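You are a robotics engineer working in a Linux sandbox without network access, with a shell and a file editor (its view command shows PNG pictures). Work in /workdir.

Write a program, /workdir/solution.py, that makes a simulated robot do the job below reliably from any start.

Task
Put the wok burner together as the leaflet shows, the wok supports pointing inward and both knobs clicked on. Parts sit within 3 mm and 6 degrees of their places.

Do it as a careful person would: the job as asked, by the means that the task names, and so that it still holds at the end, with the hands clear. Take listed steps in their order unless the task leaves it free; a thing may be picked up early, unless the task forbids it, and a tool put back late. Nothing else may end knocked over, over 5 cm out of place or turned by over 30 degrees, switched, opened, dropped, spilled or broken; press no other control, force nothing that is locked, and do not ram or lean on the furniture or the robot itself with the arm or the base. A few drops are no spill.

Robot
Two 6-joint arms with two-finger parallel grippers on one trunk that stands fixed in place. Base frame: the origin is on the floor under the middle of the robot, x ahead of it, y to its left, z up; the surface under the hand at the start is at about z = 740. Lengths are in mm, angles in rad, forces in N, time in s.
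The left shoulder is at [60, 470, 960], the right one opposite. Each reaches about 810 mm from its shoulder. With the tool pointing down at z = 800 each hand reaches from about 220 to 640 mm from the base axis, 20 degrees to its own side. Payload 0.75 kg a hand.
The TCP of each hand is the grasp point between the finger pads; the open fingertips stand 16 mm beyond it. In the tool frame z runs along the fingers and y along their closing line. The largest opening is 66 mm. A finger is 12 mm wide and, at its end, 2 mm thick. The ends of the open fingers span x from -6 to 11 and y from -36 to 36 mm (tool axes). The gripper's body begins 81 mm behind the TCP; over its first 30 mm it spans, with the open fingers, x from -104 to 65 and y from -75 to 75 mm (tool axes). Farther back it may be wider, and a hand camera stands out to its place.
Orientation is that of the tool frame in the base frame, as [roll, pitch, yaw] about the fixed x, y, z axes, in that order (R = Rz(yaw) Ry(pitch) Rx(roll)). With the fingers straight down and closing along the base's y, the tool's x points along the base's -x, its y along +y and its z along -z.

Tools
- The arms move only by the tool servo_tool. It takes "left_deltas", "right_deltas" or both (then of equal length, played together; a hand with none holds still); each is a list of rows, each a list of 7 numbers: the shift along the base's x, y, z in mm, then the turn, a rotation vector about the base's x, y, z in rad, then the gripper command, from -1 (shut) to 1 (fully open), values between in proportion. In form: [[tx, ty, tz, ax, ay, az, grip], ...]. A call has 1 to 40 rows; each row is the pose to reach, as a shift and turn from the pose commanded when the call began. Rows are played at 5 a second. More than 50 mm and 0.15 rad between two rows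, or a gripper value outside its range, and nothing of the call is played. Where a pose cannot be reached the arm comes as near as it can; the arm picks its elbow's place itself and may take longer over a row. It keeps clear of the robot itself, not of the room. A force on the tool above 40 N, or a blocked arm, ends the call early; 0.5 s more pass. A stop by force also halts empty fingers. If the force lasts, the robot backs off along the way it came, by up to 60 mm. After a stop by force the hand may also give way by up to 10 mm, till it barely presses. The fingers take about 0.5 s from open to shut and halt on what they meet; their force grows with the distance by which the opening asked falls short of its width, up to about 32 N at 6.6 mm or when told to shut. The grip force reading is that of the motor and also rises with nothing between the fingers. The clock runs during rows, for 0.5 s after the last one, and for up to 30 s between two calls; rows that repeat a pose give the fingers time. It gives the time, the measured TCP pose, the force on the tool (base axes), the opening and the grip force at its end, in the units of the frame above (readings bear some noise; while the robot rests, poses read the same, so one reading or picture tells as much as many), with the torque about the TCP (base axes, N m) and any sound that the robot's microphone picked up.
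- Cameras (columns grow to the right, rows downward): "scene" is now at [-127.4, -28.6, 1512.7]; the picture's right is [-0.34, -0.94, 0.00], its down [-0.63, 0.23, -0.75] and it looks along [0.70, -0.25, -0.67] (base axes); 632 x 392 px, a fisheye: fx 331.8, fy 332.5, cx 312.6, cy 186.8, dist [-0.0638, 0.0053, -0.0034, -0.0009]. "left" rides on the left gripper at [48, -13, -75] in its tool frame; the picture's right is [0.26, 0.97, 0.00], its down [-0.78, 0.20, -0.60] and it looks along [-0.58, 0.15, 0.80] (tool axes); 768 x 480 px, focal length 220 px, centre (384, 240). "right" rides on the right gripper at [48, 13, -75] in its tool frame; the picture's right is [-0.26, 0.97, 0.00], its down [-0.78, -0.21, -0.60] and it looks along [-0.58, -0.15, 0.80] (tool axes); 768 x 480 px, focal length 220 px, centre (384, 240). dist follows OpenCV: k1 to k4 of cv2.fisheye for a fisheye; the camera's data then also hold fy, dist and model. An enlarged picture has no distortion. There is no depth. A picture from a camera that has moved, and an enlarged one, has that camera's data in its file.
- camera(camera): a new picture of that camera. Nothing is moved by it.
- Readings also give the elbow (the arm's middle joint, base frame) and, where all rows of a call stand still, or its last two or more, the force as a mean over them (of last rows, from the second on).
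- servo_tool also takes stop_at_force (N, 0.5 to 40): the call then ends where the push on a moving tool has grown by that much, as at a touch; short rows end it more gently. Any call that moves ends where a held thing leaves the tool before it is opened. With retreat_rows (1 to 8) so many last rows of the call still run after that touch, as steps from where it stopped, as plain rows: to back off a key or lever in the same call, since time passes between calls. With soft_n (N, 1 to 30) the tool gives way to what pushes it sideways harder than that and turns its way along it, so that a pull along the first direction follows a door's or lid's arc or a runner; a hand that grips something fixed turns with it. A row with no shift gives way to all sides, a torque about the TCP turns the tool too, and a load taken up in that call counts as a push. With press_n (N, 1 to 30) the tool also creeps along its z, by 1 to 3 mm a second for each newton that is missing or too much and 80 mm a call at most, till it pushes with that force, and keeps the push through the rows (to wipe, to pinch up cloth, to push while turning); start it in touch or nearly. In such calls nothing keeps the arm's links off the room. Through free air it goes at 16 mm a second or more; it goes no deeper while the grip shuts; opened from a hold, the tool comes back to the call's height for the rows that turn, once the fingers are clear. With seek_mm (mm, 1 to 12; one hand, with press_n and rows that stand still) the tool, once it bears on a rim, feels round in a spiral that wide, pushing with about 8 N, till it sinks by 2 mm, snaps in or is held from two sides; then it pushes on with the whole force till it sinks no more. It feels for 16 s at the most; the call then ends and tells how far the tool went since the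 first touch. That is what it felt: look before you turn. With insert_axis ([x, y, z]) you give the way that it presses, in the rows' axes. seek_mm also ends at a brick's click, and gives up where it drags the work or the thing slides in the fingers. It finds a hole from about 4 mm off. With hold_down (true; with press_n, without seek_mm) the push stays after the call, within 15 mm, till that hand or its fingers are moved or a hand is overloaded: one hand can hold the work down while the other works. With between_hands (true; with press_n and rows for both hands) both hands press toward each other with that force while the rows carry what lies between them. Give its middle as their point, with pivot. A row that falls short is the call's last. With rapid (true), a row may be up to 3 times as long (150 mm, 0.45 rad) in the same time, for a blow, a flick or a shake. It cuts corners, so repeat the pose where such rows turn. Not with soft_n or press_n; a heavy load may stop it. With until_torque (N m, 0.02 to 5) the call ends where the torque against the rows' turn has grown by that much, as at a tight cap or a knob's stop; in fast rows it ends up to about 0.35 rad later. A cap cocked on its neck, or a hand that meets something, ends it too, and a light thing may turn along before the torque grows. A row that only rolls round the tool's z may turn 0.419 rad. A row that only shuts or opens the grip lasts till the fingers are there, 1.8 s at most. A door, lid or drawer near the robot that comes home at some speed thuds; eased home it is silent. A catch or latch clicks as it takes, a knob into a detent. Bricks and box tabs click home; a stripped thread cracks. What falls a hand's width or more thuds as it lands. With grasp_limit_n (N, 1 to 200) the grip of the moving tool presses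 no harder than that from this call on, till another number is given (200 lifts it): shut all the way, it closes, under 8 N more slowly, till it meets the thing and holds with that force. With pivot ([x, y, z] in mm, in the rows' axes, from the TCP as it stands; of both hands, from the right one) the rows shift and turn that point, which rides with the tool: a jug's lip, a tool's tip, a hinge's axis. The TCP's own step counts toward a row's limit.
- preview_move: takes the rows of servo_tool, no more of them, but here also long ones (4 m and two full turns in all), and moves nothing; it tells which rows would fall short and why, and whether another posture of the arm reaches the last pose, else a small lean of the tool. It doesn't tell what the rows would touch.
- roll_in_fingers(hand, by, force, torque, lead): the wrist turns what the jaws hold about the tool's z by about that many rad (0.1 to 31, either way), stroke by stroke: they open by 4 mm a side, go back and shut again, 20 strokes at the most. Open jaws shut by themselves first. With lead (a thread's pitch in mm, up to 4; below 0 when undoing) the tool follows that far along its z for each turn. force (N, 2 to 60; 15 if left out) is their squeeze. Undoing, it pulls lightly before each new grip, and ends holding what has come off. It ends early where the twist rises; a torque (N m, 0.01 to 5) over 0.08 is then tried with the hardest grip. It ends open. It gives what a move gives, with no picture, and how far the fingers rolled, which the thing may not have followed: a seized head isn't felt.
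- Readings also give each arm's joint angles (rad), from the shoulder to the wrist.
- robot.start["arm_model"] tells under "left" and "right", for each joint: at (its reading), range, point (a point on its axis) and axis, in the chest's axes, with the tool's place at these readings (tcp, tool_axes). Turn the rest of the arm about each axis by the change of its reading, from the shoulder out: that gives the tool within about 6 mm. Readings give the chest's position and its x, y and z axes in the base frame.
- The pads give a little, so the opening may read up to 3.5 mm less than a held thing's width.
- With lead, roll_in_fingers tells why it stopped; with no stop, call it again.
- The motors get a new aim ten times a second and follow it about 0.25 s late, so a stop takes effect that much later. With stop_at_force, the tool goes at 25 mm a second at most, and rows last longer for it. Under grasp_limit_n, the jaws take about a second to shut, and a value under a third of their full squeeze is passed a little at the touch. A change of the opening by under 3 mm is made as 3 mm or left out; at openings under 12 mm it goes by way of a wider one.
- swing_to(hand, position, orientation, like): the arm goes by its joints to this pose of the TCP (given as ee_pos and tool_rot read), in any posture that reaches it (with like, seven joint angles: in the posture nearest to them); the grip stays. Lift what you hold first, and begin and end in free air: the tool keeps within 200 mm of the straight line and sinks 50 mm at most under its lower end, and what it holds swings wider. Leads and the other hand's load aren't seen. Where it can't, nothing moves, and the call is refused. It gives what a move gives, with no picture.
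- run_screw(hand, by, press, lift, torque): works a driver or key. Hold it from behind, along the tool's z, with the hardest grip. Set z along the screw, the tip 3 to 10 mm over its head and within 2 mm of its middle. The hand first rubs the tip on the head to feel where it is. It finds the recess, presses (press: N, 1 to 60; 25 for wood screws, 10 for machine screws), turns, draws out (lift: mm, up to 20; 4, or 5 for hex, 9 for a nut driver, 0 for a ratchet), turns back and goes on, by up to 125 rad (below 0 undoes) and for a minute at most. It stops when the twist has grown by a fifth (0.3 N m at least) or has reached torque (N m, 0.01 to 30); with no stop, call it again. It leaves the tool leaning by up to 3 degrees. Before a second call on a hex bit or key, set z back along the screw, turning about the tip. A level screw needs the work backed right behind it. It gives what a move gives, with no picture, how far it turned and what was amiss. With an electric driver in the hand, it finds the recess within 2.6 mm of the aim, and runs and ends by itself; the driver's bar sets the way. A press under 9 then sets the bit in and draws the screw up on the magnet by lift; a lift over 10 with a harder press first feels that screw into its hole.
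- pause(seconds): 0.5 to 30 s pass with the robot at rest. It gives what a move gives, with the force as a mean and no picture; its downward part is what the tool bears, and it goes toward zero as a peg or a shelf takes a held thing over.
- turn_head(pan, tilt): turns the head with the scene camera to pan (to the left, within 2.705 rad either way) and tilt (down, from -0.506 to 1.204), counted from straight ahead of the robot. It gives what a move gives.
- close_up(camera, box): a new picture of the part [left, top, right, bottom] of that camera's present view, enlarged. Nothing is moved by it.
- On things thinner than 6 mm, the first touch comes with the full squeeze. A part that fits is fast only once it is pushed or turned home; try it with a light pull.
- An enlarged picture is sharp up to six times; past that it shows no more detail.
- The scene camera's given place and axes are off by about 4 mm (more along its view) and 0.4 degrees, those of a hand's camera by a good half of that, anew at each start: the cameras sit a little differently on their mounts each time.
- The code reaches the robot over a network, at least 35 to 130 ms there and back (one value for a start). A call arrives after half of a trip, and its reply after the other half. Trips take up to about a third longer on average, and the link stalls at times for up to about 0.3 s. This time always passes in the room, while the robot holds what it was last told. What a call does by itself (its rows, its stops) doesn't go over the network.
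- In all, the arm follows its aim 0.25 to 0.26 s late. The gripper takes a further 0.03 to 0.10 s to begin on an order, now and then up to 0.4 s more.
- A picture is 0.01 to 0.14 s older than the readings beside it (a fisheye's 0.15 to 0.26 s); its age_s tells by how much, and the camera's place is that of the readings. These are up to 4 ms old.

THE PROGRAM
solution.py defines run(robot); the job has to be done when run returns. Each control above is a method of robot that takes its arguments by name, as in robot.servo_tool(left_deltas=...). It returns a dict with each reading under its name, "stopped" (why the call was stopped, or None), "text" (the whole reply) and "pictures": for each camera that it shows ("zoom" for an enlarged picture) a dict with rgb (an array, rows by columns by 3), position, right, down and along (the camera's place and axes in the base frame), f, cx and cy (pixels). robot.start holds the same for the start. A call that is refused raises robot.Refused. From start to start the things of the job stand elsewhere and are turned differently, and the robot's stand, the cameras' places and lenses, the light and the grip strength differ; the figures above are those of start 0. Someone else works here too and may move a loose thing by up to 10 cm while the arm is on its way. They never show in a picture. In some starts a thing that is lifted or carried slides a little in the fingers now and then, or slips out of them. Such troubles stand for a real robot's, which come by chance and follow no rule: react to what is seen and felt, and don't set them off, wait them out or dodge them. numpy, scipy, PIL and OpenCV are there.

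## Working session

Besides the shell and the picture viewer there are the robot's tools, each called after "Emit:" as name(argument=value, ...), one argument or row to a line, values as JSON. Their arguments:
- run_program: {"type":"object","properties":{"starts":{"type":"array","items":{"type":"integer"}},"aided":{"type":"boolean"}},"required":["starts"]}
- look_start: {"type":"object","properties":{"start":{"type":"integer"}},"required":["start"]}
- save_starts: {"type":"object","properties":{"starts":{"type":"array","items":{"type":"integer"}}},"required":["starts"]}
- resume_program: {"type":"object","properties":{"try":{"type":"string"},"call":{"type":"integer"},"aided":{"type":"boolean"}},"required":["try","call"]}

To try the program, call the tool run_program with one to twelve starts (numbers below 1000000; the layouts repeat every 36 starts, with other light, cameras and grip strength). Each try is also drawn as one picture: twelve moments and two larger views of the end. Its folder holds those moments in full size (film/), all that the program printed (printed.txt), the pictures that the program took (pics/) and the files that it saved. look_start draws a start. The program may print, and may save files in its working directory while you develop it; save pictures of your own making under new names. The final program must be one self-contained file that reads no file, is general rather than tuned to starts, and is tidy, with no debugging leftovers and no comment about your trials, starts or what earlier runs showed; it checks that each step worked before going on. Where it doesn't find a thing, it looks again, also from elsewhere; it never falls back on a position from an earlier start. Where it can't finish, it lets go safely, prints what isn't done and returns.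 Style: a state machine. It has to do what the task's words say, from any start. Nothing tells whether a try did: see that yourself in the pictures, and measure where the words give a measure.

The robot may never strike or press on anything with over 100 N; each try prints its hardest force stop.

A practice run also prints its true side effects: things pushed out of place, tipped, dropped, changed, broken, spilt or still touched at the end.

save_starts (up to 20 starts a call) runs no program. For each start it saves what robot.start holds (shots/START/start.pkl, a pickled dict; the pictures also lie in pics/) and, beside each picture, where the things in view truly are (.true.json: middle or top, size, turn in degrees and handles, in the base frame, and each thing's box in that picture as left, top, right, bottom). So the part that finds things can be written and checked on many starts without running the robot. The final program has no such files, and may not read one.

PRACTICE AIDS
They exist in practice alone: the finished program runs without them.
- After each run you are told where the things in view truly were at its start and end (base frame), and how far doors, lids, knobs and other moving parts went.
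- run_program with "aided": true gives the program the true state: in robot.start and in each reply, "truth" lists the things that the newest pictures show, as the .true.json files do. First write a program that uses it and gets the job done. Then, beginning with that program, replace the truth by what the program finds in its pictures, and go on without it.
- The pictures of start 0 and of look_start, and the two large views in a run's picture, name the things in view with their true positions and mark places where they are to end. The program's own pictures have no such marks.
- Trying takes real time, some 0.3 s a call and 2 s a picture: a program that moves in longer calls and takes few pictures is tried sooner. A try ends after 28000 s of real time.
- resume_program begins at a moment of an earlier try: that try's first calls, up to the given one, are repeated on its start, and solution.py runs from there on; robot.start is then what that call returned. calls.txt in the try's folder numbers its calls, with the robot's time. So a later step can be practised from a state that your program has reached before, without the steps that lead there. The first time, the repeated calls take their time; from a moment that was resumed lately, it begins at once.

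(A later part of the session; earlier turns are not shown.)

```bash
cd /workdir && cat src/f_eyes.py src/g_plan.py
```

```text
# ---------------------------------------------------------------- the cameras

TABLE = 740.0


def table_colour(view, middle, half):
    """The colour of the bare table round a place, from a view with untouched colours."""
    marks = np.linspace(-half, half, 40)
    pixels = view.project([[(middle[0] + x, middle[1] + y, TABLE) for x in marks] for y in marks])
    colours = view.sample(pixels)[lookup(view.clear, pixels) > 0.9]
    light = colours.sum(1)
    low, high = np.percentile(light, (50, 85))
    return colours[(light >= low) & (light <= high)].mean(0)


def enlargement(lens, points):
    """The box of a camera's picture that takes in the points."""
    pixels = np.clip(lens.project(points), 0, lens.size - 1)
    low, high = pixels.min(0), pixels.max(0)
    shape = lens.size if lens.dist is None else np.full(2, lens.size.min())
    half = shape / 2 * np.clip(((high - low) / shape).max(), 0.17, 0.99)
    middle = np.clip((low + high) / 2, half, lens.size - half)
    return np.r_[middle - half, middle + half].tolist()


class HandCamera:
    """Takes a hand's pictures, and learns from what they show where the hand really is."""

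    def __init__(self, arm):
        self.arm = arm
        self.lens = View(arm.robot.start["pictures"][arm.side], (1, 1, 1))
        self.given = inv(arm.read) @ self.lens.pose                   # its place on the tool as the robot reads both
        self.mount = self.given                                       # and as it really is
        self.taken = 1
        self.white = np.ones(3)
        self.brightest = arm.robot.start["pictures"][arm.side]["rgb"]
        self.last_joints = arm.joints

    @property
    def fingers(self):
        return finger_shape(self.arm.gap, 1.0), self.arm.tool

    def take(self, points=None):
        """A new picture, enlarged to take in the points if there are any."""
        arm = self.arm
        if points is None:
            picture = arm.robot.camera(camera=arm.side)["pictures"][arm.side]
        else:
            self.lens.pose = arm.tool @ self.mount
            picture = arm.robot.close_up(camera=arm.side, box=enlargement(self.lens, points))["pictures"]["zoom"]
        view = View(picture, self.white)
        view.meta = {k: picture[k] for k in ("position", "f", "cx", "cy")}, self.white  # dev
        self.steady(view)
        view.pose = arm.tool @ self.mount
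        view.screen([self.fingers])
        view.image /= np.clip(np.percentile(view.image[::6, ::6].mean(2), 85), 0.45, 1.1)
        travel = min(norm(arm.joints - self.last_joints), 1.0)
        arm.doubt = arm.doubt + np.diag((CREEP + DRIFT * travel) ** 2)
        self.last_joints = arm.joints
        return view

    def steady(self, view):
        """The camera's place is read with less noise than the tool's, so it stands in for that."""
        change = inv(self.arm.read @ self.given) @ view.pose
        if norm(change[:3, 3]) < 3:
            self.taken = min(self.taken + 1, 20)
            self.given = self.given @ pose(change[:3, 3] / self.taken, rot(rotvec(change) / self.taken))
        self.arm.read = view.pose @ inv(self.given)

    def adjust(self, place):
        """Takes the table's colour from round a place, and the camera's true mount from the open fingers."""
        picture = self.arm.robot.camera(camera=self.arm.side)["pictures"][self.arm.side]
        view = View(picture, (1, 1, 1))
        view.screen([self.fingers])
        self.white = table_colour(view, place, 150)
        self.brightest = np.maximum(self.brightest, picture["rgb"])       # of all that is dark, only the fingers stay
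        view = View({**picture, "rgb": self.brightest}, self.white)
        view.pose, axes = self.given, np.kron(np.eye(2), self.given[:3, :3])
        starts = [pose(axes[:3, :3] @ shift) for shift in itertools.product((-3, 0, 3), (-3, 0, 3), (-5, 0, 5))]
        match = search(view, [(finger_shape(self.arm.gap), np.eye(4))], view.eye, axes @ spread(2, 3.5, 0.2, 0.2) @ axes.T, starts)
        trace("mount", match.quality)  # dev
        if match.quality > 0.5:
            self.mount = inv(match.motion) @ self.given

    def locate(self, view, thing, looseness, screens=(), span=0.0, yaws=(0.0,), least=0.4, riders=()):
        """Fits the thing, with any that ride on it, and shares the difference between its pose and the arm's errors."""
        arm, pivot, shape = self.arm, thing.middle, thing.kind.shape
        bodies, screens = [thing.body, *(rider.body for rider in riders)], [self.fingers, *screens]
        J = arm.jacobian(pivot)
        covariance = J @ arm.doubt @ J.T + looseness
        starts, step = [np.eye(4)], max(2.5, span / 12)
        if span:
            found = scan(view, shape, [twist(thing.middle, 0, UP * yaw) @ thing.pose for yaw in yaws], span, step)[0]
            starts.append(found @ inv(thing.pose))
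        log_fit("locate", view, bodies, screens, pivot=pivot, covariance=covariance, motion=starts[-1], step=step)  # dev
        match = max((fit(view, bodies, pivot, covariance, (2 * step, step, 1.2, 0.8), screens, start)
                     for start in starts), key=lambda match: match.quality)
        glimpse = thing.kind is FRAME and match.count < 80          # a single rail would fit in many places
        if match.quality < (0.5 if span else 0.35) and not glimpse:
            doubt = arm.doubt + np.diag((MISREADING / 3) ** 2)
            wider = J @ doubt @ J.T + looseness
            starts = starts[1:] + [pose(view.pose[:3, :2] @ aside) for aside in itertools.product((-9, -4.5, 0, 4.5, 9), repeat=2)]
            other = search(view, bodies, pivot, wider, starts, screens)
            trace("  searched", match.quality, other.quality)  # dev
            if other.quality > match.quality + 0.15:
                match, covariance, arm.doubt = other, wider, doubt
        if match.quality < least:
            return 0.0
        weights = np.linalg.solve(covariance, np.r_[apply(match.motion, pivot) - pivot, rotvec(match.motion)])
        moved = twist(pivot, *np.split(looseness @ weights, 2))
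        tool = moved @ inv(match.motion) @ arm.tool
        arm.offset = arm.offset - (arm.doubt @ J.T @ weights)[6:]
        arm.errors = arm.errors + arm.solve(tool) - arm.joints
        blend = covariance + np.linalg.inv(match.information + 1e-6 * np.eye(6))
        arm.doubt = arm.doubt - arm.doubt @ J.T @ np.linalg.solve(blend, J @ arm.doubt)
        view.pose = arm.tool @ self.mount
        thing.pose = moved @ thing.pose
        return match.quality

    def measure(self, view, kind, grasp, screens=()):
        """How a held part lies in the fingers: the tool's pose in the part's frame, and how well that fits.

        If it is not where it was, it may have slid down, swung about the line between the pads, or sagged."""
        tool = self.arm.tool
        part, pivot = tool @ inv(grasp), apply(tool, PINCH)
        bodies, screens = [(kind.shape, part)], [self.fingers, *screens]
        log_fit("hold", view, bodies, screens, pivot=pivot, tool=tool)  # dev
        best = fit(view, bodies, pivot, spread(0.8, 0.8, 1.2, 1.2), (2, 1.2, 0.8), screens)
        if best.quality < 0.6:
            starts = [twist(pivot, -UP * slide, tool[:3, 1] * swing * DEG)
                      for slide in (0, 4, 8, -3) for swing in (0, -7, 7, -14, 14, -22, 22)]
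            if kind.wall:
                starts += [twist(pivot, 0, tool[:3, :3] @ turn * DEG) for turn in itertools.product((-8, -4, 4, 8), (-6, 0, 6), (0,))]
            other = search(view, bodies, pivot, spread(1.5, 2, 3, 3), starts, screens)
            best = other if other.quality > best.quality + 0.15 else best
        return inv(best.motion @ part) @ tool, best.quality


# ---------------------------------------------------------------- planning

HEADINGS = np.arange(72) * 5 * DEG
LEANS = np.arange(-20, 61, 5) * DEG
PINCH = np.array([2.5, 0.0, 7.0])       # about where the pads touch a part, in tool axes
HOVER = 45.0                            # how high above a grip the hand first looks
TABLE_EDGE = -208.0                     # seen from the frame


def gripper_points(opening):
    """Points on the skin of the fingers, the gripper's body and the camera, and on its line of sight, in tool axes."""
    points = [(-0.55 * z, 0, z) for z in (-24, -34, -45, -56)]
    for z in (16, 11, 6, 0, -7, -15, -24, -34, -45, -56, -68):
        share = min((16 - z) / 61, 1.0)
        back, front, thick = -2 - 20 * share - 4 * (z < -50), 9.5 + 13 * share + 9 * (z < -40), 2 + 22 * share
        points += [(x, side * (opening / 2 + y), z) for side in (-1, 1) for y in (0, thick / 2, thick)
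                   for x in np.linspace(back, front, 3)]
    points += [(x, y, -78) for x in (-18, 0, 18) for y in np.linspace(-75, 75, 11)]
    points += [(x, y, z) for x, z in ((35, -68), (53, -68), (60, -78), (66, -95), (66, -125)) for y in np.linspace(-36, 36, 5)]
    points += [(x, y, -90) for x in np.linspace(-104, -30, 6) for y in np.linspace(-40, 40, 5)]
    points += [(x, y, z) for x, y in ((-112, -40), (-112, 40), (0, -75), (0, 75)) for z in (-115, -150)]
    points += [(x, y, z) for x in (-45, 45) for y in (-45, 45) for z in (-190, -240)]
    return np.array(points)


class Relief:
    """The heights of the table and of what stands on it."""

    def __init__(self, things, cell=2.0, corner=(60, -800), size=(940, 1500), margins=(2, 6, 10)):
        self.cell, self.corner = cell, np.array(corner, float)
        heights = np.full((int(size[0] / cell), int(size[1] / cell)), TABLE, np.float32)
        for thing in things:
            reach = max(thing.kind.radius, thing.kind.height) + 10
            low, high = self.cells(thing.pose[:2, 3] + [[-reach], [reach]], heights.shape)
            patch = heights[low[0]:high[0], low[1]:high[1]]
            patch[:] = np.maximum(patch, self.tops(thing, tuple(low), tuple(high)))
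        discs = [cv2.getStructuringElement(cv2.MORPH_ELLIPSE, (2 * int(m / cell) + 1,) * 2) for m in margins]
        self.layers = [cv2.dilate(heights, disc) for disc in discs]

    def cells(self, places, shape):
        return np.clip(np.rint((places - self.corner) / self.cell).astype(int), 0, np.array(shape) - 1)

    def tops(self, thing, low, high):
        key = thing.pose.tobytes(), self.cell, low, high
        if thing.drawn[0] != key:
            xy = np.moveaxis(np.mgrid[low[0]:high[0], low[1]:high[1]], 0, -1) * self.cell + self.corner
            eye, back = thing.pose[:3, 3] + UP * 1e5, inv(thing.pose)
            feet = np.c_[xy.reshape(-1, 2), np.full(xy.size // 2, TABLE)]
            hits = np.minimum(thing.kind.shape.first_hit(apply(back, eye), apply(back, feet)), 1)
            thing.drawn = key, (eye[2] + hits * (TABLE - eye[2])).reshape(xy.shape[:2])
        return thing.drawn[1]

    def headroom(self, points):
        """For each margin, how far the lowest of each row of points stays above everything."""
        i, j = np.moveaxis(self.cells(points[..., :2], self.layers[0].shape), -1, 0)
        return [(points[..., 2] - layer[i, j]).min(-1) for layer in self.layers]


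def spread_points(poses, points):
    return points @ np.swapaxes(poses[..., :3, :3], -1, -2) + poses[..., None, :3, 3]


@functools.lru_cache(maxsize=None)
def grasps(kind):
    """Tool poses in the part's frame, a row for each lean, hold and side and a column for each heading, and their costs."""
    rows, costs = [], []
    for (height, pad), side, lean in itertools.product(kind.holds, (-1, 1) if kind.wall else (0,), LEANS):
        G = np.tile(np.eye(4), (len(HEADINGS), 1, 1))
        G[:, :3, :3] = tool_turn(HEADINGS, lean, -side * kind.slant)
        G[:, :3, 3] = spin(HEADINGS, 2)[..., 1] * side * kind.wall + UP * height - G[:, :3, :3] @ [PINCH[0], 0, pad]
        rows.append(G)
        costs.append(((lean - 10 * DEG) / (28 * DEG)) ** 2 + 0.8 * (pad > kind.holds[0][1]))
    G, cost = np.array(rows), np.tile(np.array(costs)[:, None], len(HEADINGS))
    if kind.turns:
        own = Relief([Thing(kind, upright(0, 0, TABLE))], 0.5, (-100, -100), (200, 200), (0.5, 3))
        touch, near = own.headroom(spread_points(G, gripper_points(kind.width + 5)) + UP * TABLE)
        cost = np.where(touch > 0.5, cost + 0.9 * (near < 0.5), np.inf)
    return G, cost


def platform_cost(arm, poses, points):
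    """The robot keeps clear of its platform by where it reads its gripper to be, and bearing down takes that lower."""
    x, _, z = np.moveaxis(spread_points(arm.chain.forward(arm.solve(poses)), points[points[:, 2] < -60]), -1, 0)
    gap = np.hypot(np.maximum(x - PLATFORM_FRONT, 0), np.maximum(z - 10 - TABLE - PLATFORM_TOP, 0)).min(-1)
    return np.where(gap > 4, 6 * ramp(gap, 22, 8) ** 2, np.inf)


def toil(arm, poses, relief, opening):
    """The cost of having the tool at each pose, and of getting there from above."""
    cost, points = np.maximum(arm.strain(poses), arm.strain(shifted(poses, UP * 50))), gripper_points(opening)
    fine = np.isfinite(cost)
    body = points[:, 2] < -60             # it is given the wider margins
    touch, near, wide = relief.headroom(spread_points(poses[fine], points[~body]))
    touch, near, wide = np.minimum([touch, near, wide], np.array(relief.headroom(spread_points(poses[fine], points[body])))[[1, 2, 2]])
    cost[fine] += np.where(touch > 2, 1.5 * (near < 2) + 0.5 * (wide < 2), np.inf)
    close = np.isfinite(cost) & (poses[..., 0, 3] < PLATFORM_FRONT + 250)
    cost[close] += platform_cost(arm, poses[close], points)
    return cost


def openings(kind):
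    """How wide the fingers are to take the part, and to let it go."""
    return (kind.width + 12,) * 2 if kind.wall else (kind.width + 20, kind.width + 7)


def taking_costs(arm, kind, T, relief):
    G, cost = grasps(kind)
    return cost + toil(arm, T @ G, relief, openings(kind)[0]) + arm.overload(T @ G, kind.weight)


def putting_costs(arm, kind, T, relief):
    """For each grasp, the least cost of putting the part at T in any turn that looks the same."""
    poses = T @ grasps(kind)[0]
    cost = toil(arm, poses, relief, openings(kind)[1]) + 0.25 * arm.overload(poses, kind.weight)
    if kind is RING:
        cost += 9 * ramp(np.arccos(-poses[..., 2, 2]), 18 * DEG, 42 * DEG) ** 2      # a lean brings the camera down to its rim
    repeats = kind.turns or len(HEADINGS)
    return np.tile(cost.reshape(len(cost), repeats, -1).min(1), repeats)


@dataclasses.dataclass
class Plan:
    cost: float
    grasp: np.ndarray             # the tool's pose in the part's frame
    arm: Arm
    part: Thing
    seat: int = None              # where the part goes: onto this seat, or else
    spot: np.ndarray = None       # to this pose on the table, to be taken anew
    landing: np.ndarray = None    # the pose into which it tips from there, if it is being stood up


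def cheapest(kind, costs):
    index = np.unravel_index(costs.argmin(), costs.shape)
    return float(costs[index]), grasps(kind)[0][index]


def direct_plans(arms, part, seats, relief):
    kind, plans = part.kind, []
    for arm in arms:
        taking = taking_costs(arm, kind, part.pose, relief)
        for number, seat in seats.items():
            plans.append(Plan(*cheapest(kind, taking + putting_costs(arm, kind, seat, relief)), arm, part, number))
    return plans


def free_spots(frame, relief, room, inset):
    """Places on the table with so much room round them and so far from its edge, the nearest to the robot's middle first."""
    spots = np.array([frame.pose @ pose((x, y, 0)) for x in np.arange(TABLE_EDGE + inset, 141, 20) for y in range(-420, 421, 20)])
    bare = cv2.distanceTransform((relief.layers[0] < TABLE + 0.5).astype(np.uint8), cv2.DIST_L2, 5) * relief.cell
    rooms = bare[tuple(relief.cells(spots[:, :2, 3], bare.shape).T)]
    return sorted(spots[rooms >= min(room, rooms.max() - 10)], key=lambda T: math.hypot(T[0, 3] - 250, T[1, 3]))


def some_of(items, count):
    """Up to count of the items: most of the first ones, and few of the last."""
    return [items[k] for k in np.unique((np.linspace(0, 1, count) ** 3 * len(items)).astype(int)) if k < len(items)]


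def crowding(kind, spot, relief):
    """For each heading of a part at a spot, the cost of its standing near other things."""
    poses = np.tile(spot, (len(HEADINGS), 1, 1))
    poses[:, :3, :3] = spot[:3, :3] @ spin(HEADINGS, 2)
    _, near, wide = relief.headroom(spread_points(poses, kind.shape.edges[::3, :3]))
    return np.where(near > -1, 2.0 * (wide < -1), np.inf)


def relay_plan(arms, part, seats, frame, relief):
    """The best way to set the part down where, and so turned that, a hand can then bring it to a seat."""
    kind, (G, own) = part.kind, grasps(part.kind)
    taking = [taking_costs(arm, kind, part.pose, relief) for arm in arms]
    seating = [own + np.min([putting_costs(arm, kind, S, relief) for S in seats.values()], 0) for arm in arms]
    best, foot = Plan(np.inf, G[0, 0], arms[0], part), kind.wall or 16
    spots = [(spot, crowding(kind, spot, relief)) for spot in free_spots(frame, relief, foot + 12, min(foot + 12, 60))]
    for spot, crowded in some_of([pair for pair in spots if np.isfinite(pair[1]).any()], 60):
        there = [taking_costs(arm, kind, spot, relief) - np.minimum(own, 99) for arm in arms]
        for k in np.flatnonzero(np.isfinite(crowded if kind.turns else crowded[:1])):
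            turned = [np.roll(cost, -k, axis=1) for cost in there]
            at_once = min((a + b).min() for a, b in zip(turned, seating))
            by_a_third_grip = [(a + own).min() + b.min() + 3 for a, b in zip(turned, seating)]
            for arm, a, b, by_other_hand in zip(arms, taking, turned, by_a_third_grip[::-1]):
                cost, grasp = cheapest(kind, a + (b if kind.turns else b.min(1, keepdims=True)))
                cost += crowded[k] + min(at_once, by_other_hand)
                if cost < best.cost:
                    best = Plan(cost, grasp, arm, part, spot=spot @ upright(0, 0, 0, HEADINGS[k]))
    return best


@functools.lru_cache(maxsize=None)
def odd_grasps(kind):
    """Fingertip grasps for a part that lies askew: a row for each heading and end, a column for each lean all round."""
    ends = (49,) if kind is HEAD else (kind.holds[-1][0] - 1, 9)
    G = np.tile(np.eye(4), (len(kind.axes) * len(ends), len(HEADINGS), 1, 1))
    for row, (heading, height) in zip(G, itertools.product(kind.axes, ends)):
        row[:, :3, :3] = tool_turn(heading * DEG, HEADINGS)
        row[:, :3, 3] = UP * height - row[:, :3, :3] @ [PINCH[0], 0, 10]
    x, y, z = np.moveaxis(spread_points(np.linalg.inv(G), kind.shape.edges[:, :3]), -1, 0)
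    share = np.minimum((16 - z) / 61, 1)
    beside = np.maximum(np.maximum(-1.5 - 19.7 * share - x, x - 8.4 - 13.6 * share), z - 16)
    swept = (np.abs(y) > kind.width / 2 + 1) & (np.abs(y) < openings(kind)[0] / 2 + 3 + 22 * share)
    room = np.where(swept | (z < -60), beside, 10).min(-1)
    beyond = np.abs(G[..., 2, 3] + 16 * G[..., 2, 2] - kind.height / 2) > kind.height / 2 - 4
    return G, np.where(room > 1, 3 * ramp(room, 5, 1) + 3 * beyond, np.inf)


def odd_costs(arm, kind, poses, relief):
    """For each pose of the part, the cost of each odd grasp. The fingers have to close level."""
    G, costs = odd_grasps(kind)[0], []
    for batch in np.array_split(poses, len(poses) // 24 + 1):
        tools = batch[:, None, None] @ G
        lean = np.arctan2(-tools[..., 2, 0], -tools[..., 2, 2])
        level = (np.abs(tools[..., 2, 1]) < 0.06) & (lean > -38 * DEG) & (lean < 57 * DEG)
        costs.append(np.full(level.shape, np.inf))
        costs[-1][level] = (toil(arm, tools[level], relief, openings(kind)[0]) + arm.overload(tools[level], kind.weight)
                            + ((lean[level] - 8 * DEG) / (30 * DEG)) ** 2)
    return np.concatenate(costs)


def righting_plan(arms, part, frame, relief):
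    """The first of at most three moves that stand a fallen part up. Each may leave it to tip the last bit by itself."""
    kind, (G, own) = part.kind, odd_grasps(part.kind)
    spots = some_of(free_spots(frame, relief, kind.radius + 40, 70), 16)
    places = np.array([spot @ upright(0, 0, 0, yaw) @ rest for rest in kind.rests for spot in spots for yaw in HEADINGS[::4]])
    slacks = np.arange(-1, 2) if kind is HEAD else np.arange(-5, 6)
    there = [odd_costs(arm, kind, shifted(places, UP * 5), relief) for arm in arms]
    left = np.where(places[:, 2, 2] > 0.98, np.linalg.norm(places[:, :3, 3] - part.middle, axis=1) / 400, np.inf)
    for _ in range(3):
        putting = [cost + left[:, None, None] for cost in there]
        onward = [np.array([np.roll(cost.min(0), -k, 1) + own + 0.08 * k * k + 4 for k in slacks]) for cost in putting]
        left = np.min([left] + [(cost + after.min(0)).min((1, 2)) for cost, after in zip(there, onward)], 0)
    count = kind.turns or len(HEADINGS)
    spins = np.array([upright(0, 0, 0, k * 2 * math.pi / count) for k in range(count)])
    totals = np.array([odd_costs(arm, kind, part.pose @ spins, relief)[:, None] + after for arm, after in zip(arms, onward)])
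    a, turn, slack, row, lean = np.unravel_index(totals.argmin(), totals.shape)
    last = (lean + slacks[slack]) % len(HEADINGS)
    landing, grasp = places[putting[a][:, row, last].argmin()], spins[turn] @ G[row, lean]
    spot = landing @ G[row, last] @ inv(grasp)
    return Plan(float(totals.min()), grasp, arms[a], part, None, shifted(spot, UP * (TABLE - kind.heights(spot)[0])),
                landing @ inv(spins[turn]))


def easiest_turn(arm, kind, T, grasp, relief, count):
    """Of count turns of the part at T, the one in which the hand best lets it go, and its cost."""
    options = np.array([T @ upright(0, 0, 0, k * 2 * math.pi / count) for k in range(count)])
    costs = toil(arm, options @ grasp, relief, openings(kind)[1])
    return options[costs.argmin()], float(costs.min())


def unloading_spot(arm, kind, grasp, meant, spots, relief):
    """The best pose on the table for a part that is held unlike it was meant: upright, or so near that it rights itself."""
    here, opening, options = (arm.tool @ inv(grasp))[:3, 3], openings(kind)[1], []
    for share in (0.0, 0.5, 1.0):
        tilted = pose(turn=rot(rotvec(meant @ inv(grasp)) * share))
        foot, tips = kind.heights(tilted)[0], apply(tilted @ grasp, gripper_points(opening))[:, 2].min() - 3
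        places = np.array(spots)[:, None] @ pose(turn=spin(HEADINGS[::2], 2)) @ shifted(tilted, -UP * min(foot, tips))
        costs = toil(arm, places @ grasp, relief, opening) + np.linalg.norm(places[..., :3, 3] - here, axis=-1) / 200
        costs += (angle_between(tilted[:3, 2], UP) / (8 * DEG)) ** 2 + max(foot - tips, 0) / 2
        options.append((costs.min(), places[np.unravel_index(costs.argmin(), costs.shape)]))
    return min(options, key=lambda option: option[0])


def route(arm, goal, relief, points):
    """Joint positions that lead up, and those that lead across and down to the goal, with the points (tool axes) kept clear."""
    start, best = arm.tool, None
    for height in TABLE + np.array([60, 100, 130, 160, 190, 220, 260, 300, 340]):
        up, down = (arm.line(T, shifted(T, UP * max(height - T[2, 3], 0))) for T in (start, goal))
        a, b = up[-1], down[-1]
        for tucked in (0.0, 0.25, 0.5):
            via = np.minimum((a + b) / 2 + tucked * np.array([0, -1, 1, 0, 0, 0]), arm.chain.limits[:, 1] - 0.1)
            shares = np.linspace(0, 1, int(np.abs(b - a).max() / 0.03) + 3)[:, None]
            path = np.vstack([a + (via - a) * shares, via + (b - via) * shares])
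            room = relief.headroom(spread_points(arm.tool_at(path), points))[2].min()
            if best is None or room > best[0] + 3:
                best = room, (up, [via] + down[::-1])
            if room > 14:
                return best[1]
    trace("route room", best[0])  # dev
    return best[1]
```

```bash
cd /workdir && cat src/h_scene.py && sed -n 1,300p src/i_task.py
```

```text
# ---------------------------------------------------------------- what stands where

WORKTOP = np.array([[-222.0, -540.0], [460.0, 540.0]])        # its corners, seen from the frame
STANDING = spread(5, 0.3, 0.2, 5)
PAINTED = {BLACK: (HEAD, SUPPORT, BLACK_KNOB), BRASS: (LARGE_CAP, SMALL_CAP), RED: (RED_KNOB,)}

Sighting = collections.namedtuple("Sighting", "quality thing")


def settle(view, kind, T, screens, covariance=STANDING):
    """Fits a thing that lies about at T, and tells how well it fits."""
    thing = Thing(kind, T)
    match = fit(view, [thing.body], thing.middle, covariance, (8, 4, 2.5, 1.5), screens)
    shift = (apply(match.motion, thing.middle) - thing.middle) * [1, 1, 0]
    thing.pose = twist(thing.middle, shift, UP * yaw_of(match.motion)) @ T
    return Sighting(match.quality, thing)


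def seek(view, kind, place, span, yaws, screens, rest=np.eye(4), covariance=STANDING):
    """The best sighting of a kind of thing within span of a place."""
    poses = [upright(*place[:2], TABLE, yaw) @ rest for yaw in yaws]
    return settle(view, kind, scan(view, kind.shape, poses, span, max(3, span / 12))[0], screens, covariance)


def best_of(sightings):
    return max(sightings, key=lambda sighting: sighting.quality)


def recognise(view, kind, place, span, rests, screens, covariance=STANDING):
    """The best sighting of a kind of thing near a place, in any of the rests and at any turn."""
    sightings = []
    for rest in rests:
        yaws = kind.yaws(10 * DEG) if abs(rest[2, 2]) > 0.98 else HEADINGS[::2]
        for group in np.array_split(yaws, len(yaws) // 12 + 1):
            sightings.append(seek(view, kind, place, span, group, screens, rest, covariance))
    return best_of(sightings)


class Scene:
    def __init__(self, robot):
        self.robot = robot
        self.platform = Thing(PLATFORM, upright(0, 0, TABLE))
        self.frame = self.leaflet = self.room = self.lens = None
        self.parts = []
        self.fallen = set()               # the kinds of which a part may have fallen over

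    @property
    def things(self):
        return [thing for thing in (self.frame, self.leaflet, self.room, self.platform, *self.parts) if thing]

    def seated(self, kind):
        return [part for part in self.parts if part.kind is kind and part.seat is not None]

    def loose(self, kind=None):
        return [part for part in self.parts if kind in (None, part.kind) and part.seat is None]

    def missing(self, kind):
        return kind.count - len(self.seated(kind)) - len(self.loose(kind))

    def screens(self, *without):
        """The bodies that may hide something."""
        bodies = [thing.body for thing in self.things if thing not in (self.room, self.platform, *without)]
        return bodies + [(PLATFORM.shape, shifted(self.platform.pose, (-7, 0, -6)))]

    def on_worktop(self, points):
        local = apply(inv(self.frame.pose), points)[..., :2]
        return ((local > WORKTOP[0]) & (local < WORKTOP[1])).all(-1)

    def picture(self, points=None):
        """A picture of the scene camera, enlarged to take in the points if there are any."""
        if points is None:
            picture = self.robot.camera(camera="scene")["pictures"]["scene"]
            view = self.lens = View(picture, (1, 1, 1))
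        else:
            picture = self.robot.close_up(camera="scene", box=enlargement(self.lens, points))["pictures"]["zoom"]
            view = View(picture, (1, 1, 1))
            view.screen([thing.body for thing in (self.leaflet,) if thing])
        middle = (420, -50) if points is None else np.mean(points, 0)
        return View(picture, table_colour(view, middle, 190))

    def find_frame(self):
        """Finds the frame and the leaflet behind it. What is on the frame goes with it."""
        view = self.picture()
        poses = [upright(450, y, TABLE, yaw) for y in (-250, 0, 250) for yaw in np.arange(-40, 50, 10) * DEG]
        rough = Thing(FRAME, scan(view, FRAME.shape, poses, 220, 12)[0])
        view = self.picture(rough.bounds(50))
        mounted = [part for part in self.parts if part.seat is not None]
        screens = [(part.kind.shape, rough.pose @ inv(self.frame.pose) @ part.pose) for part in mounted]
        quality, frame = best_of(settle(view, FRAME, rough.pose @ upright(0, 0, 0, k * math.pi / 2), screens) for k in range(4))
        quality, frame = settle(view, FRAME, frame.pose, screens)
        trace("frame", quality, frame.pose[:2, 3], yaw_of(frame.pose) / DEG)  # dev
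        if quality < 0.35:
            return False
        for part in mounted:
            part.pose = frame.pose @ inv(self.frame.pose) @ part.pose
        self.frame, self.room = frame, Thing(SURROUNDINGS, frame.pose)
        guess = frame.pose @ pose((260, 0, 0))
        view = self.picture(apply(guess, list(itertools.product((-40, 140), (-310, 310), (0, 280)))))
        quality, self.leaflet = seek(view, LEAFLET, guess[:, 3], 110, yaw_of(guess) + np.arange(-9, 10, 3) * DEG, [frame.body])
        trace("leaflet", quality, (inv(frame.pose) @ self.leaflet.pose)[:2, 3], yaw_of(self.leaflet.pose) / DEG)  # dev
        show("leaflet", view, [self.leaflet.body, frame.body])  # dev
        return True

    def unchanged(self):
        """Whether one picture still shows the frame and each loose part where they were."""
        view = self.picture()
        scores = [scan(view, thing.kind.shape, [thing.pose], 9, 3)[1] for thing in (self.frame, *self.loose())]
        trace("roll call", np.array(scores) * 100)  # dev
        if scores[0] < 0.1:
            self.find_frame()
        return min(scores) > 0.1

    def twists(self, parts):
        """By what angle the scene camera shows each part that is on the frame turned from its believed pose."""
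        view = self.picture(self.frame.bounds(0))
        frame = settle(view, FRAME, self.frame.pose, self.screens(self.frame)).thing
        view.pose = self.frame.pose @ inv(frame.pose) @ view.pose
        matches = [fit(view, [part.body], part.pose[:3, 3], spread(1.5, 1, 0.5, 5), (6, 3, 1.5), self.screens(part)) for part in parts]
        trace("twists", np.array([(*part.middle[:2], match.quality * 100, (yaw_of(match.motion @ part.pose)) / DEG) for part, match in zip(parts, matches)]).ravel())  # dev
        show("review", view, [(part.kind.shape, match.motion @ part.pose) for part, match in zip(parts, matches)], self.screens(*parts))  # dev
        return [yaw_of(match.motion) if match.quality > 0.3 else 0.0 for match in matches]

    def survey(self):
        """Finds the loose parts anew. Those that the scene camera cannot see are believed to be where they were."""
        before = self.loose()
        self.parts = [part for part in self.parts if part not in before]
        for y in (-330, 330, 0):
            view = self.picture(apply(self.frame.pose, list(itertools.product((-222, 400), (y - 220, y + 220), (0, 50)))))
            self.take_stock(view)
            show("survey", view, [thing.body for thing in self.parts + [self.frame]])  # dev
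        for part in before:
            counts = [len(Contour(self.lens, [part.body], screens).points) for screens in (self.screens(), ())]
            if self.missing(part.kind) and counts[0] < 0.6 * counts[1] and self.is_free(part):
                self.parts.append(part)

    def is_free(self, part):
        """Whether no other part is known to stand in its place."""
        return all(norm(part.middle - other.middle) > 22 for other in self.loose())

    def take_stock(self, view, in_front=()):
        """Adds the missing parts that the view shows on the worktop."""
        def note(sighting):
            quality, part = sighting
            whole = in_front or view.shows(view.project(part.bounds(0))).all()
            trace("  sighting", part.kind.name, quality, part.middle, part.pose[2, :3], bool(whole))  # dev
            clear = quality > (0.4 if part.kind.shape.faint else 0.6)
            if clear and whole and self.missing(part.kind) and self.on_worktop(part.middle) and self.is_free(part):
                self.parts.append(part)
                view.screen([part.body])

        view.screen([*in_front, *self.screens()])
        places = apply(self.frame.pose, [(x, y, 0) for x in range(-140, 400, 120) for y in range(-480, 481, 120)])
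        for kind in (RING, PAN):
            if self.missing(kind):
                rough = [scan(view, kind.shape, [pose(place)], 88, 8) for place in places if view.shows(view.project(place))]
                rough = sorted(rough, key=lambda found: -found[1])[:4]
                if rough:
                    note(best_of(settle(view, kind, T, [*in_front, *self.screens()]) for T, _ in rough))
        pixels = np.stack(np.meshgrid(*map(np.arange, view.size)), -1)
        places = view.on_plane(pixels, TABLE + 15)
        depths = (places - view.eye) @ view.pose[:3, 2]
        for paint, kinds in PAINTED.items():
            blobs = (view.map(paint, 1.0) > 0.5) & self.on_worktop(places) & (depths > 0)
            for _ in range(14):
                if not any(self.missing(kind) for kind in kinds):
                    break
                girth = cv2.distanceTransform((blobs & (view.clear > 0.5)).astype(np.uint8), cv2.DIST_L2, 3) * depths / view.f
                peak = np.unravel_index(girth.argmax(), girth.shape)
                if girth[peak] < 4.5:
                    break
                screens = [*in_front, *self.screens()]
                sightings = [recognise(view, kind, places[peak], 55 if kind is HEAD else 15, [rest], screens)
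                             for kind in kinds for rest in kind.rests[:None if kind in self.fallen else 1]]
                note(max(sightings, key=lambda sighting: sighting.quality + 0.05 * sighting.thing.stands))
                blobs &= np.linalg.norm(places - places[peak], axis=2) > 20


# ---------------------------------------------------------------- the job

EASY = 4.5                                  # a plan that costs less needs no second grip
PATIENCE = 12                               # so many setbacks in a row, and the job is given up
FIXED = spread(0.05, 0.05, 0.02, 0.02)
FINGERTIP = np.array([4.0, 0.0, 16.0])


def seats_of(kind, frame, head=None):
    """Where the parts of a kind belong, in order of their numbers."""
    if head is None:
        head = frame @ upright(0, 0, RAIL_TOP + 3, math.pi / 2)
    if kind is LARGE_CAP:
        return [head @ pose(UP * PIN_FOOT)]
    if kind is SMALL_CAP:
        return [head @ upright(0, 0, PIN_FOOT, k * math.pi / 3) @ pose((PIN_CIRCLE, 0, 0)) for k in range(6)]
    if kind is SUPPORT:
        return [frame @ upright(0, 0, PEG_FOOT, k * math.pi / 2) @ upright(POST, POST, 0, math.pi / 4) for k in range(4)]
    if kind in KNOBS:
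        return [frame @ pose((STEM_X, STEM_Y if kind is RED_KNOB else -STEM_Y, KNOB_FOOT))]
    return [head if kind is HEAD else frame @ pose(UP * RAIL_TOP)]


def misfit(kind, seat, T):
    """How a part at T misses its seat: aside (mm), above (mm), by tilt and by turn (rad)."""
    D = inv(seat) @ T
    turn = wrap(yaw_of(D), 2 * math.pi / kind.turns) if kind.turns else 0.0
    return norm(D[:2, 3]), D[2, 3], angle_between(D[:3, 2], UP), abs(turn)


def aligned(kind, seat, T):
    """The seat, turned as nearly like T as the part's symmetry allows."""
    yaw = yaw_of(inv(seat) @ T)
    return seat @ upright(0, 0, 0, yaw - (wrap(yaw, 2 * math.pi / kind.turns) if kind.turns else 0.0))


def turned_from(kind, A, B):
    """By what angle a part at B is turned from one at A, as far as its symmetry lets that be seen."""
    return max(misfit(kind, A, B)[2:])


class Builder:
    """The state machine: each state is a method that returns the next one."""

    def __init__(self, robot):
        self.robot = robot
        self.arms = [Arm(robot, side) for side in SIDES]
        self.cameras = {arm: HandCamera(arm) for arm in self.arms}
        self.scene = Scene(robot)
        self.plan = None
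        self.grasp = None                 # the tool's pose in the frame of the part that it holds
        self.misses = 0                   # how often the part in hand has failed to go on
        self.setbacks = 0                 # since a part last went on
        self.reviews = 0

    # ------------------------------------------------------------ shorthands

    @property
    def arm(self):
        return self.plan.arm

    @property
    def camera(self):
        return self.cameras[self.plan.arm]

    @property
    def part(self):
        return self.plan.part

    @property
    def kind(self):
        return self.plan.part.kind

    @property
    def held(self):
        """Where the part is that is being put on."""
        return self.part.pose if self.grasp is None else self.arm.tool @ inv(self.grasp)

    @property
    def seat(self):
        """The pose at which that part is to end."""
        return aligned(self.kind, self.seats(self.kind)[self.plan.seat], self.held)

    @property
    def height(self):
        """How far it is above that."""
        return misfit(self.kind, self.seat, self.held)[1]

    def seats(self, kind):
        heads = self.scene.seated(HEAD) if kind in CAPS else []
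        return seats_of(kind, self.scene.frame.pose, *(head.pose for head in heads))

    def free_seats(self, kind):
        taken = {part.seat for part in self.scene.seated(kind)}
        return {number: seat for number, seat in enumerate(self.seats(kind)) if number not in taken}

    def relief(self, without=None):
        return Relief([thing for thing in self.scene.things if thing is not without])

    def screens(self, thing, *without):
        """What may hide part of a thing."""
        return [other.body for other in (self.scene.frame, *self.scene.parts) if other not in (thing, *without)
                and norm(other.middle - thing.middle) < other.kind.radius + thing.kind.radius + 60]

    def seating_plans(self, kind, parts):
        """The best direct plan for the seat that is hardest to reach and, if that is hard, plans with a second grip."""
        seats, reliefs = self.free_seats(kind), {part: self.relief(part) for part in parts}
        direct = sorted((plan for part in parts for plan in direct_plans(self.arms, part, seats, reliefs[part])),
                        key=lambda plan: -plan.cost)
        bests = {plan.seat: plan for plan in direct}.values()
        easy = [plan for plan in bests if plan.cost < EASY]
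        if easy:
            return [max(easy, key=lambda plan: plan.cost)]
        relays = [relay_plan(self.arms, part, seats, self.scene.frame, reliefs[part]) for part in parts]
        return [*bests, *(dataclasses.replace(plan, cost=plan.cost + 2 + self.setbacks) for plan in relays)]

    # ------------------------------------------------------------ motions

    def travel(self, arm, goal):
        for other in self.arms:
            if other is not arm:
                self.park(other)
        points = gripper_points(max(arm.opening, arm.gap))
        if self.grasp is None:
            up, across = route(arm, goal, self.relief(), points)
            arm.follow(up + across, 36.0)
            return
        points = np.vstack([points, apply(inv(self.grasp), self.kind.shape.edges[::4, :3])])
        for leg in route(arm, goal, self.relief(self.part), points):      # a load may keep the arm from rising
            arm.follow(leg, 26.0)

    def park(self, arm):
        if not arm.parked:
            up, across = route(arm, arm.home, self.relief(), gripper_points(arm.gap))
            arm.follow(up + across)
            arm.swing_home()

    def way_out(self, tool):
        """The direction from a grip back along the surface that is gripped."""
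        return unit(UP - tool[:3, 1] * tool[2, 1]) if self.kind.slant else UP

    def let_go(self):
        arm, self.grasp = self.arm, None
        arm.bear(0.0)
        with contextlib.suppress(Blocked):
            arm.ease()
        arm.fingers(max(openings(self.kind)[1], arm.gap + 7))
        arm.glide(shifted(arm.tool, self.way_out(arm.tool) * HOVER))

    # ------------------------------------------------------------ checks

    def pinches(self):
        """Whether the fingers are about as far apart as the part is wide."""
        return max(self.kind.width - 7, 0.7) < self.arm.gap < self.kind.width + 4

    def check_hold(self, view):
        """Measures anew how the part lies in the fingers; false if it is no longer there."""
        screens = [thing.body for thing in self.scene.things if thing.seat is not None or thing is self.scene.frame]
        grasp, quality = self.camera.measure(view, self.kind, self.grasp, screens)
        change = self.grasp @ inv(grasp)  # dev
        trace("  hold", quality, "gap", self.arm.gap, change[:3, 3], np.degrees(rotvec(change)))  # dev
        if quality > 0.4:
            self.grasp = grasp
        show("hold", view, [(self.kind.shape, self.held)] + ([t.body for t in self.scene.seated(HEAD)] if self.kind in CAPS else [self.scene.frame.body]), [self.camera.fingers] + screens)  # dev
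        return self.pinches()

    def look_at_assembly(self, view, span=0.0):
        """Brings the arm's errors, and the head's pose if caps go on, up to date."""
        camera, frame = self.camera, self.scene.frame
        held, quality = [(self.kind.shape, self.held)], 0.0
        if self.kind is RING:             # it hides most of the frame
            crown = Thing(LARGE_CAP, self.seats(LARGE_CAP)[0])
            quality = camera.locate(view, crown, spread(0.7, 0.4, 0.3, 1), held, span, riders=self.scene.seated(SMALL_CAP))
            trace("  crown", quality, (crown.pose - self.seats(LARGE_CAP)[0])[:3, 3])  # dev
        quality = max(quality, camera.locate(view, frame, FIXED, self.screens(frame, self.part) + held, span))
        if self.kind in CAPS:
            head = self.scene.seated(HEAD)[0]
            yaws = np.arange(-28, 29, 4) * DEG if span else (0,)
            trace("  frame", quality)  # dev
            quality = camera.locate(view, head, spread(0.4, 0.2, 0.4, 4), self.screens(head, self.part, frame) + held,
                                    min(span, 3), yaws)
            for cap in self.scene.seated(LARGE_CAP) + self.scene.seated(SMALL_CAP):
                cap.pose = self.seats(cap.kind)[cap.seat]
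            trace("  head", (inv(frame.pose) @ head.pose)[:3, 3], np.degrees(rotvec(inv(frame.pose) @ head.pose)))  # dev
        trace("  assembly", quality, self.arm.errors * 1e3, self.arm.offset)  # dev
        return quality

    def sight(self):
        """Looks at the held part and its seat in one picture; false if the part is gone."""
        kind = self.kind
        view = self.camera.take(np.vstack([Thing(kind, self.held).bounds(8), Thing(kind, self.seat).bounds(20)]))
        if not self.look_at_assembly(view):
            self.look_at_assembly(self.camera.take(), 12)
        return self.check_hold(view)

    # ------------------------------------------------------------ states: finding things

    def begin(self):
        for arm in self.arms:
            arm.swing_home()
        for pan, tilt in ((-0.1, 0.88), (0.25, 0.8), (-0.45, 0.8)):
            self.robot.turn_head(pan=pan, tilt=tilt)
            if self.scene.find_frame():
                self.scene.survey()
                return self.calibrate
        return self.finish

    def calibrate(self):
        """Each hand looks at the frame from two sides, to learn how its readings err."""
        frame = self.scene.frame
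        for arm, camera in self.cameras.items():
            away = frame.middle - arm.chain.shoulder
            heading, far = math.atan2(away[1], away[0]), norm(away[:2])
            arm.doubt, arm.opening = np.diag(MISREADING ** 2), 66.0
            for swerve in (-0.4, 0.4):
                place = arm.chain.shoulder + spin(heading, 2)[:, 0] * min(far - 90, 590)
                self.travel(arm, pose((*place[:2], TABLE + 190), tool_turn(heading + swerve, 15 * DEG)))
                if swerve < 0:
                    camera.adjust(frame.middle)
                view = camera.take()
                camera.locate(view, frame, FIXED, self.screens(frame), 48, np.arange(-9, 10, 3) * DEG)
                quality = camera.locate(view, frame, FIXED, self.screens(frame))
                trace("calibrate", arm.side, quality, arm.errors * 1e3, arm.offset, (camera.mount - camera.given)[:3, 3])  # dev
                show("calibrate", view, [frame.body], [camera.fingers])  # dev
        return self.look_around

    def survey(self):
        for arm in self.arms:
            self.park(arm)
        self.scene.survey()
        return self.calibrate if 4 <= self.setbacks < 6 else self.look_around

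    def look_around(self):
        """Looks with the hands' cameras for the parts that the scene camera has not shown."""
        for (x, y), arm in itertools.product(((300, 300), (540, 380), (480, 100), (200, 80)), self.arms):
            if not any(self.scene.missing(kind) for kind in STEPS):
                break
            place = np.array([x, math.copysign(y, arm.chain.shoulder[1]), TABLE + 230])
            heading = 0.6 * math.atan2(place[1] - arm.chain.shoulder[1], x - arm.chain.shoulder[0])
            self.travel(arm, pose(place, tool_turn(heading, -5 * DEG)))
            camera = self.cameras[arm]
            view = camera.take()
            camera.locate(view, self.scene.frame, FIXED, self.screens(self.scene.frame), 12)
            self.scene.take_stock(view, [camera.fingers])
            trace("look around", arm.side, place, [k.name for k in STEPS if self.scene.missing(k)])  # dev
            show("around", view, [thing.body for thing in self.scene.parts + [self.scene.frame]], [camera.fingers])  # dev
        return self.choose

    def take_stock(self):
        """With the hands out of the way, makes sure that nothing has been moved."""
        for arm in self.arms:
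            self.park(arm)
        return self.choose if self.scene.unchanged() else self.survey

    def choose(self):
        """Plans the next step of the leaflet."""
        kind = next((kind for kind in STEPS if self.free_seats(kind)), None)
        if kind is None:
            return self.review
        if self.setbacks > PATIENCE:
            return self.finish
        loose = self.scene.loose(kind)
        fallen = [part for part in loose if not part.stands]
        plans = [righting_plan(self.arms, part, self.scene.frame, self.relief(part)) for part in fallen[:1]]
        if not any(np.isfinite(plan.cost) for plan in plans):
            plans = self.seating_plans(kind, [part for part in loose if part.stands])
        plan = min(plans, key=lambda plan: plan.cost, default=None)
        if plan is None or not np.isfinite(plan.cost):
            trace("NO PLAN", kind.name)  # dev
            self.setbacks += 3
            return self.survey
        self.plan = plan
        trace("==", kind.name, plan.arm.side, plan.part.pose[:2, 3], "seat", plan.seat, "spot", None if plan.spot is None else plan.spot[:2, 3], "lean", math.degrees(angle_between(-plan.grasp[:3, 2], UP)), "cost", plan.cost)  # dev
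        return self.approach

    # ------------------------------------------------------------ states: fetching a part

    def approach(self):
        """Brings the hand over the part, and makes sure that the part lies as it was believed to."""
        arm, camera, part, kind = self.arm, self.camera, self.part, self.kind
        goal = part.pose @ self.plan.grasp
        arm.opening = openings(kind)[0]
        self.travel(arm, shifted(goal, self.way_out(goal) * HOVER))
        view, believed = camera.take(part.bounds(28)), part.pose
        looseness = spread(3.5, 0.2, 0.1, 5) if part.stands else spread(4, 1, 3, 10)
        if kind.tumbles and kind.heights(believed)[0] < TABLE + 5:
            screens, covariance = [camera.fingers, *self.screens(part)], spread(5, 3, 1.5, 5)
            same = settle(view, kind, scan(view, kind.shape, [believed], 20, 2.5)[0], screens, covariance)
            other = recognise(view, kind, part.middle, 20, kind.rests, screens, covariance)
            trace("recognise", same.quality, other.quality, other.thing.pose[2, :3], turned_from(kind, believed, other.thing.pose) / DEG)  # dev
            if other.quality > max(0.55, same.quality + 0.04) and turned_from(kind, believed, other.thing.pose) > 12 * DEG:
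                show("other", view, [other.thing.body], [camera.fingers])  # dev
                part.pose = other.thing.pose
                self.setbacks += 0.5
                return self.choose
        quality = camera.locate(view, part, looseness, self.screens(part), 20, (-0.12, 0, 0.12) if kind.turns else (0,),
                                0.4 if kind.shape.faint else 0.5)
        trace("look", quality, (part.pose - believed)[:3, 3], (arm.tool - part.pose @ self.plan.grasp)[:3, 3], arm.errors * 1e3, arm.offset)  # dev
```

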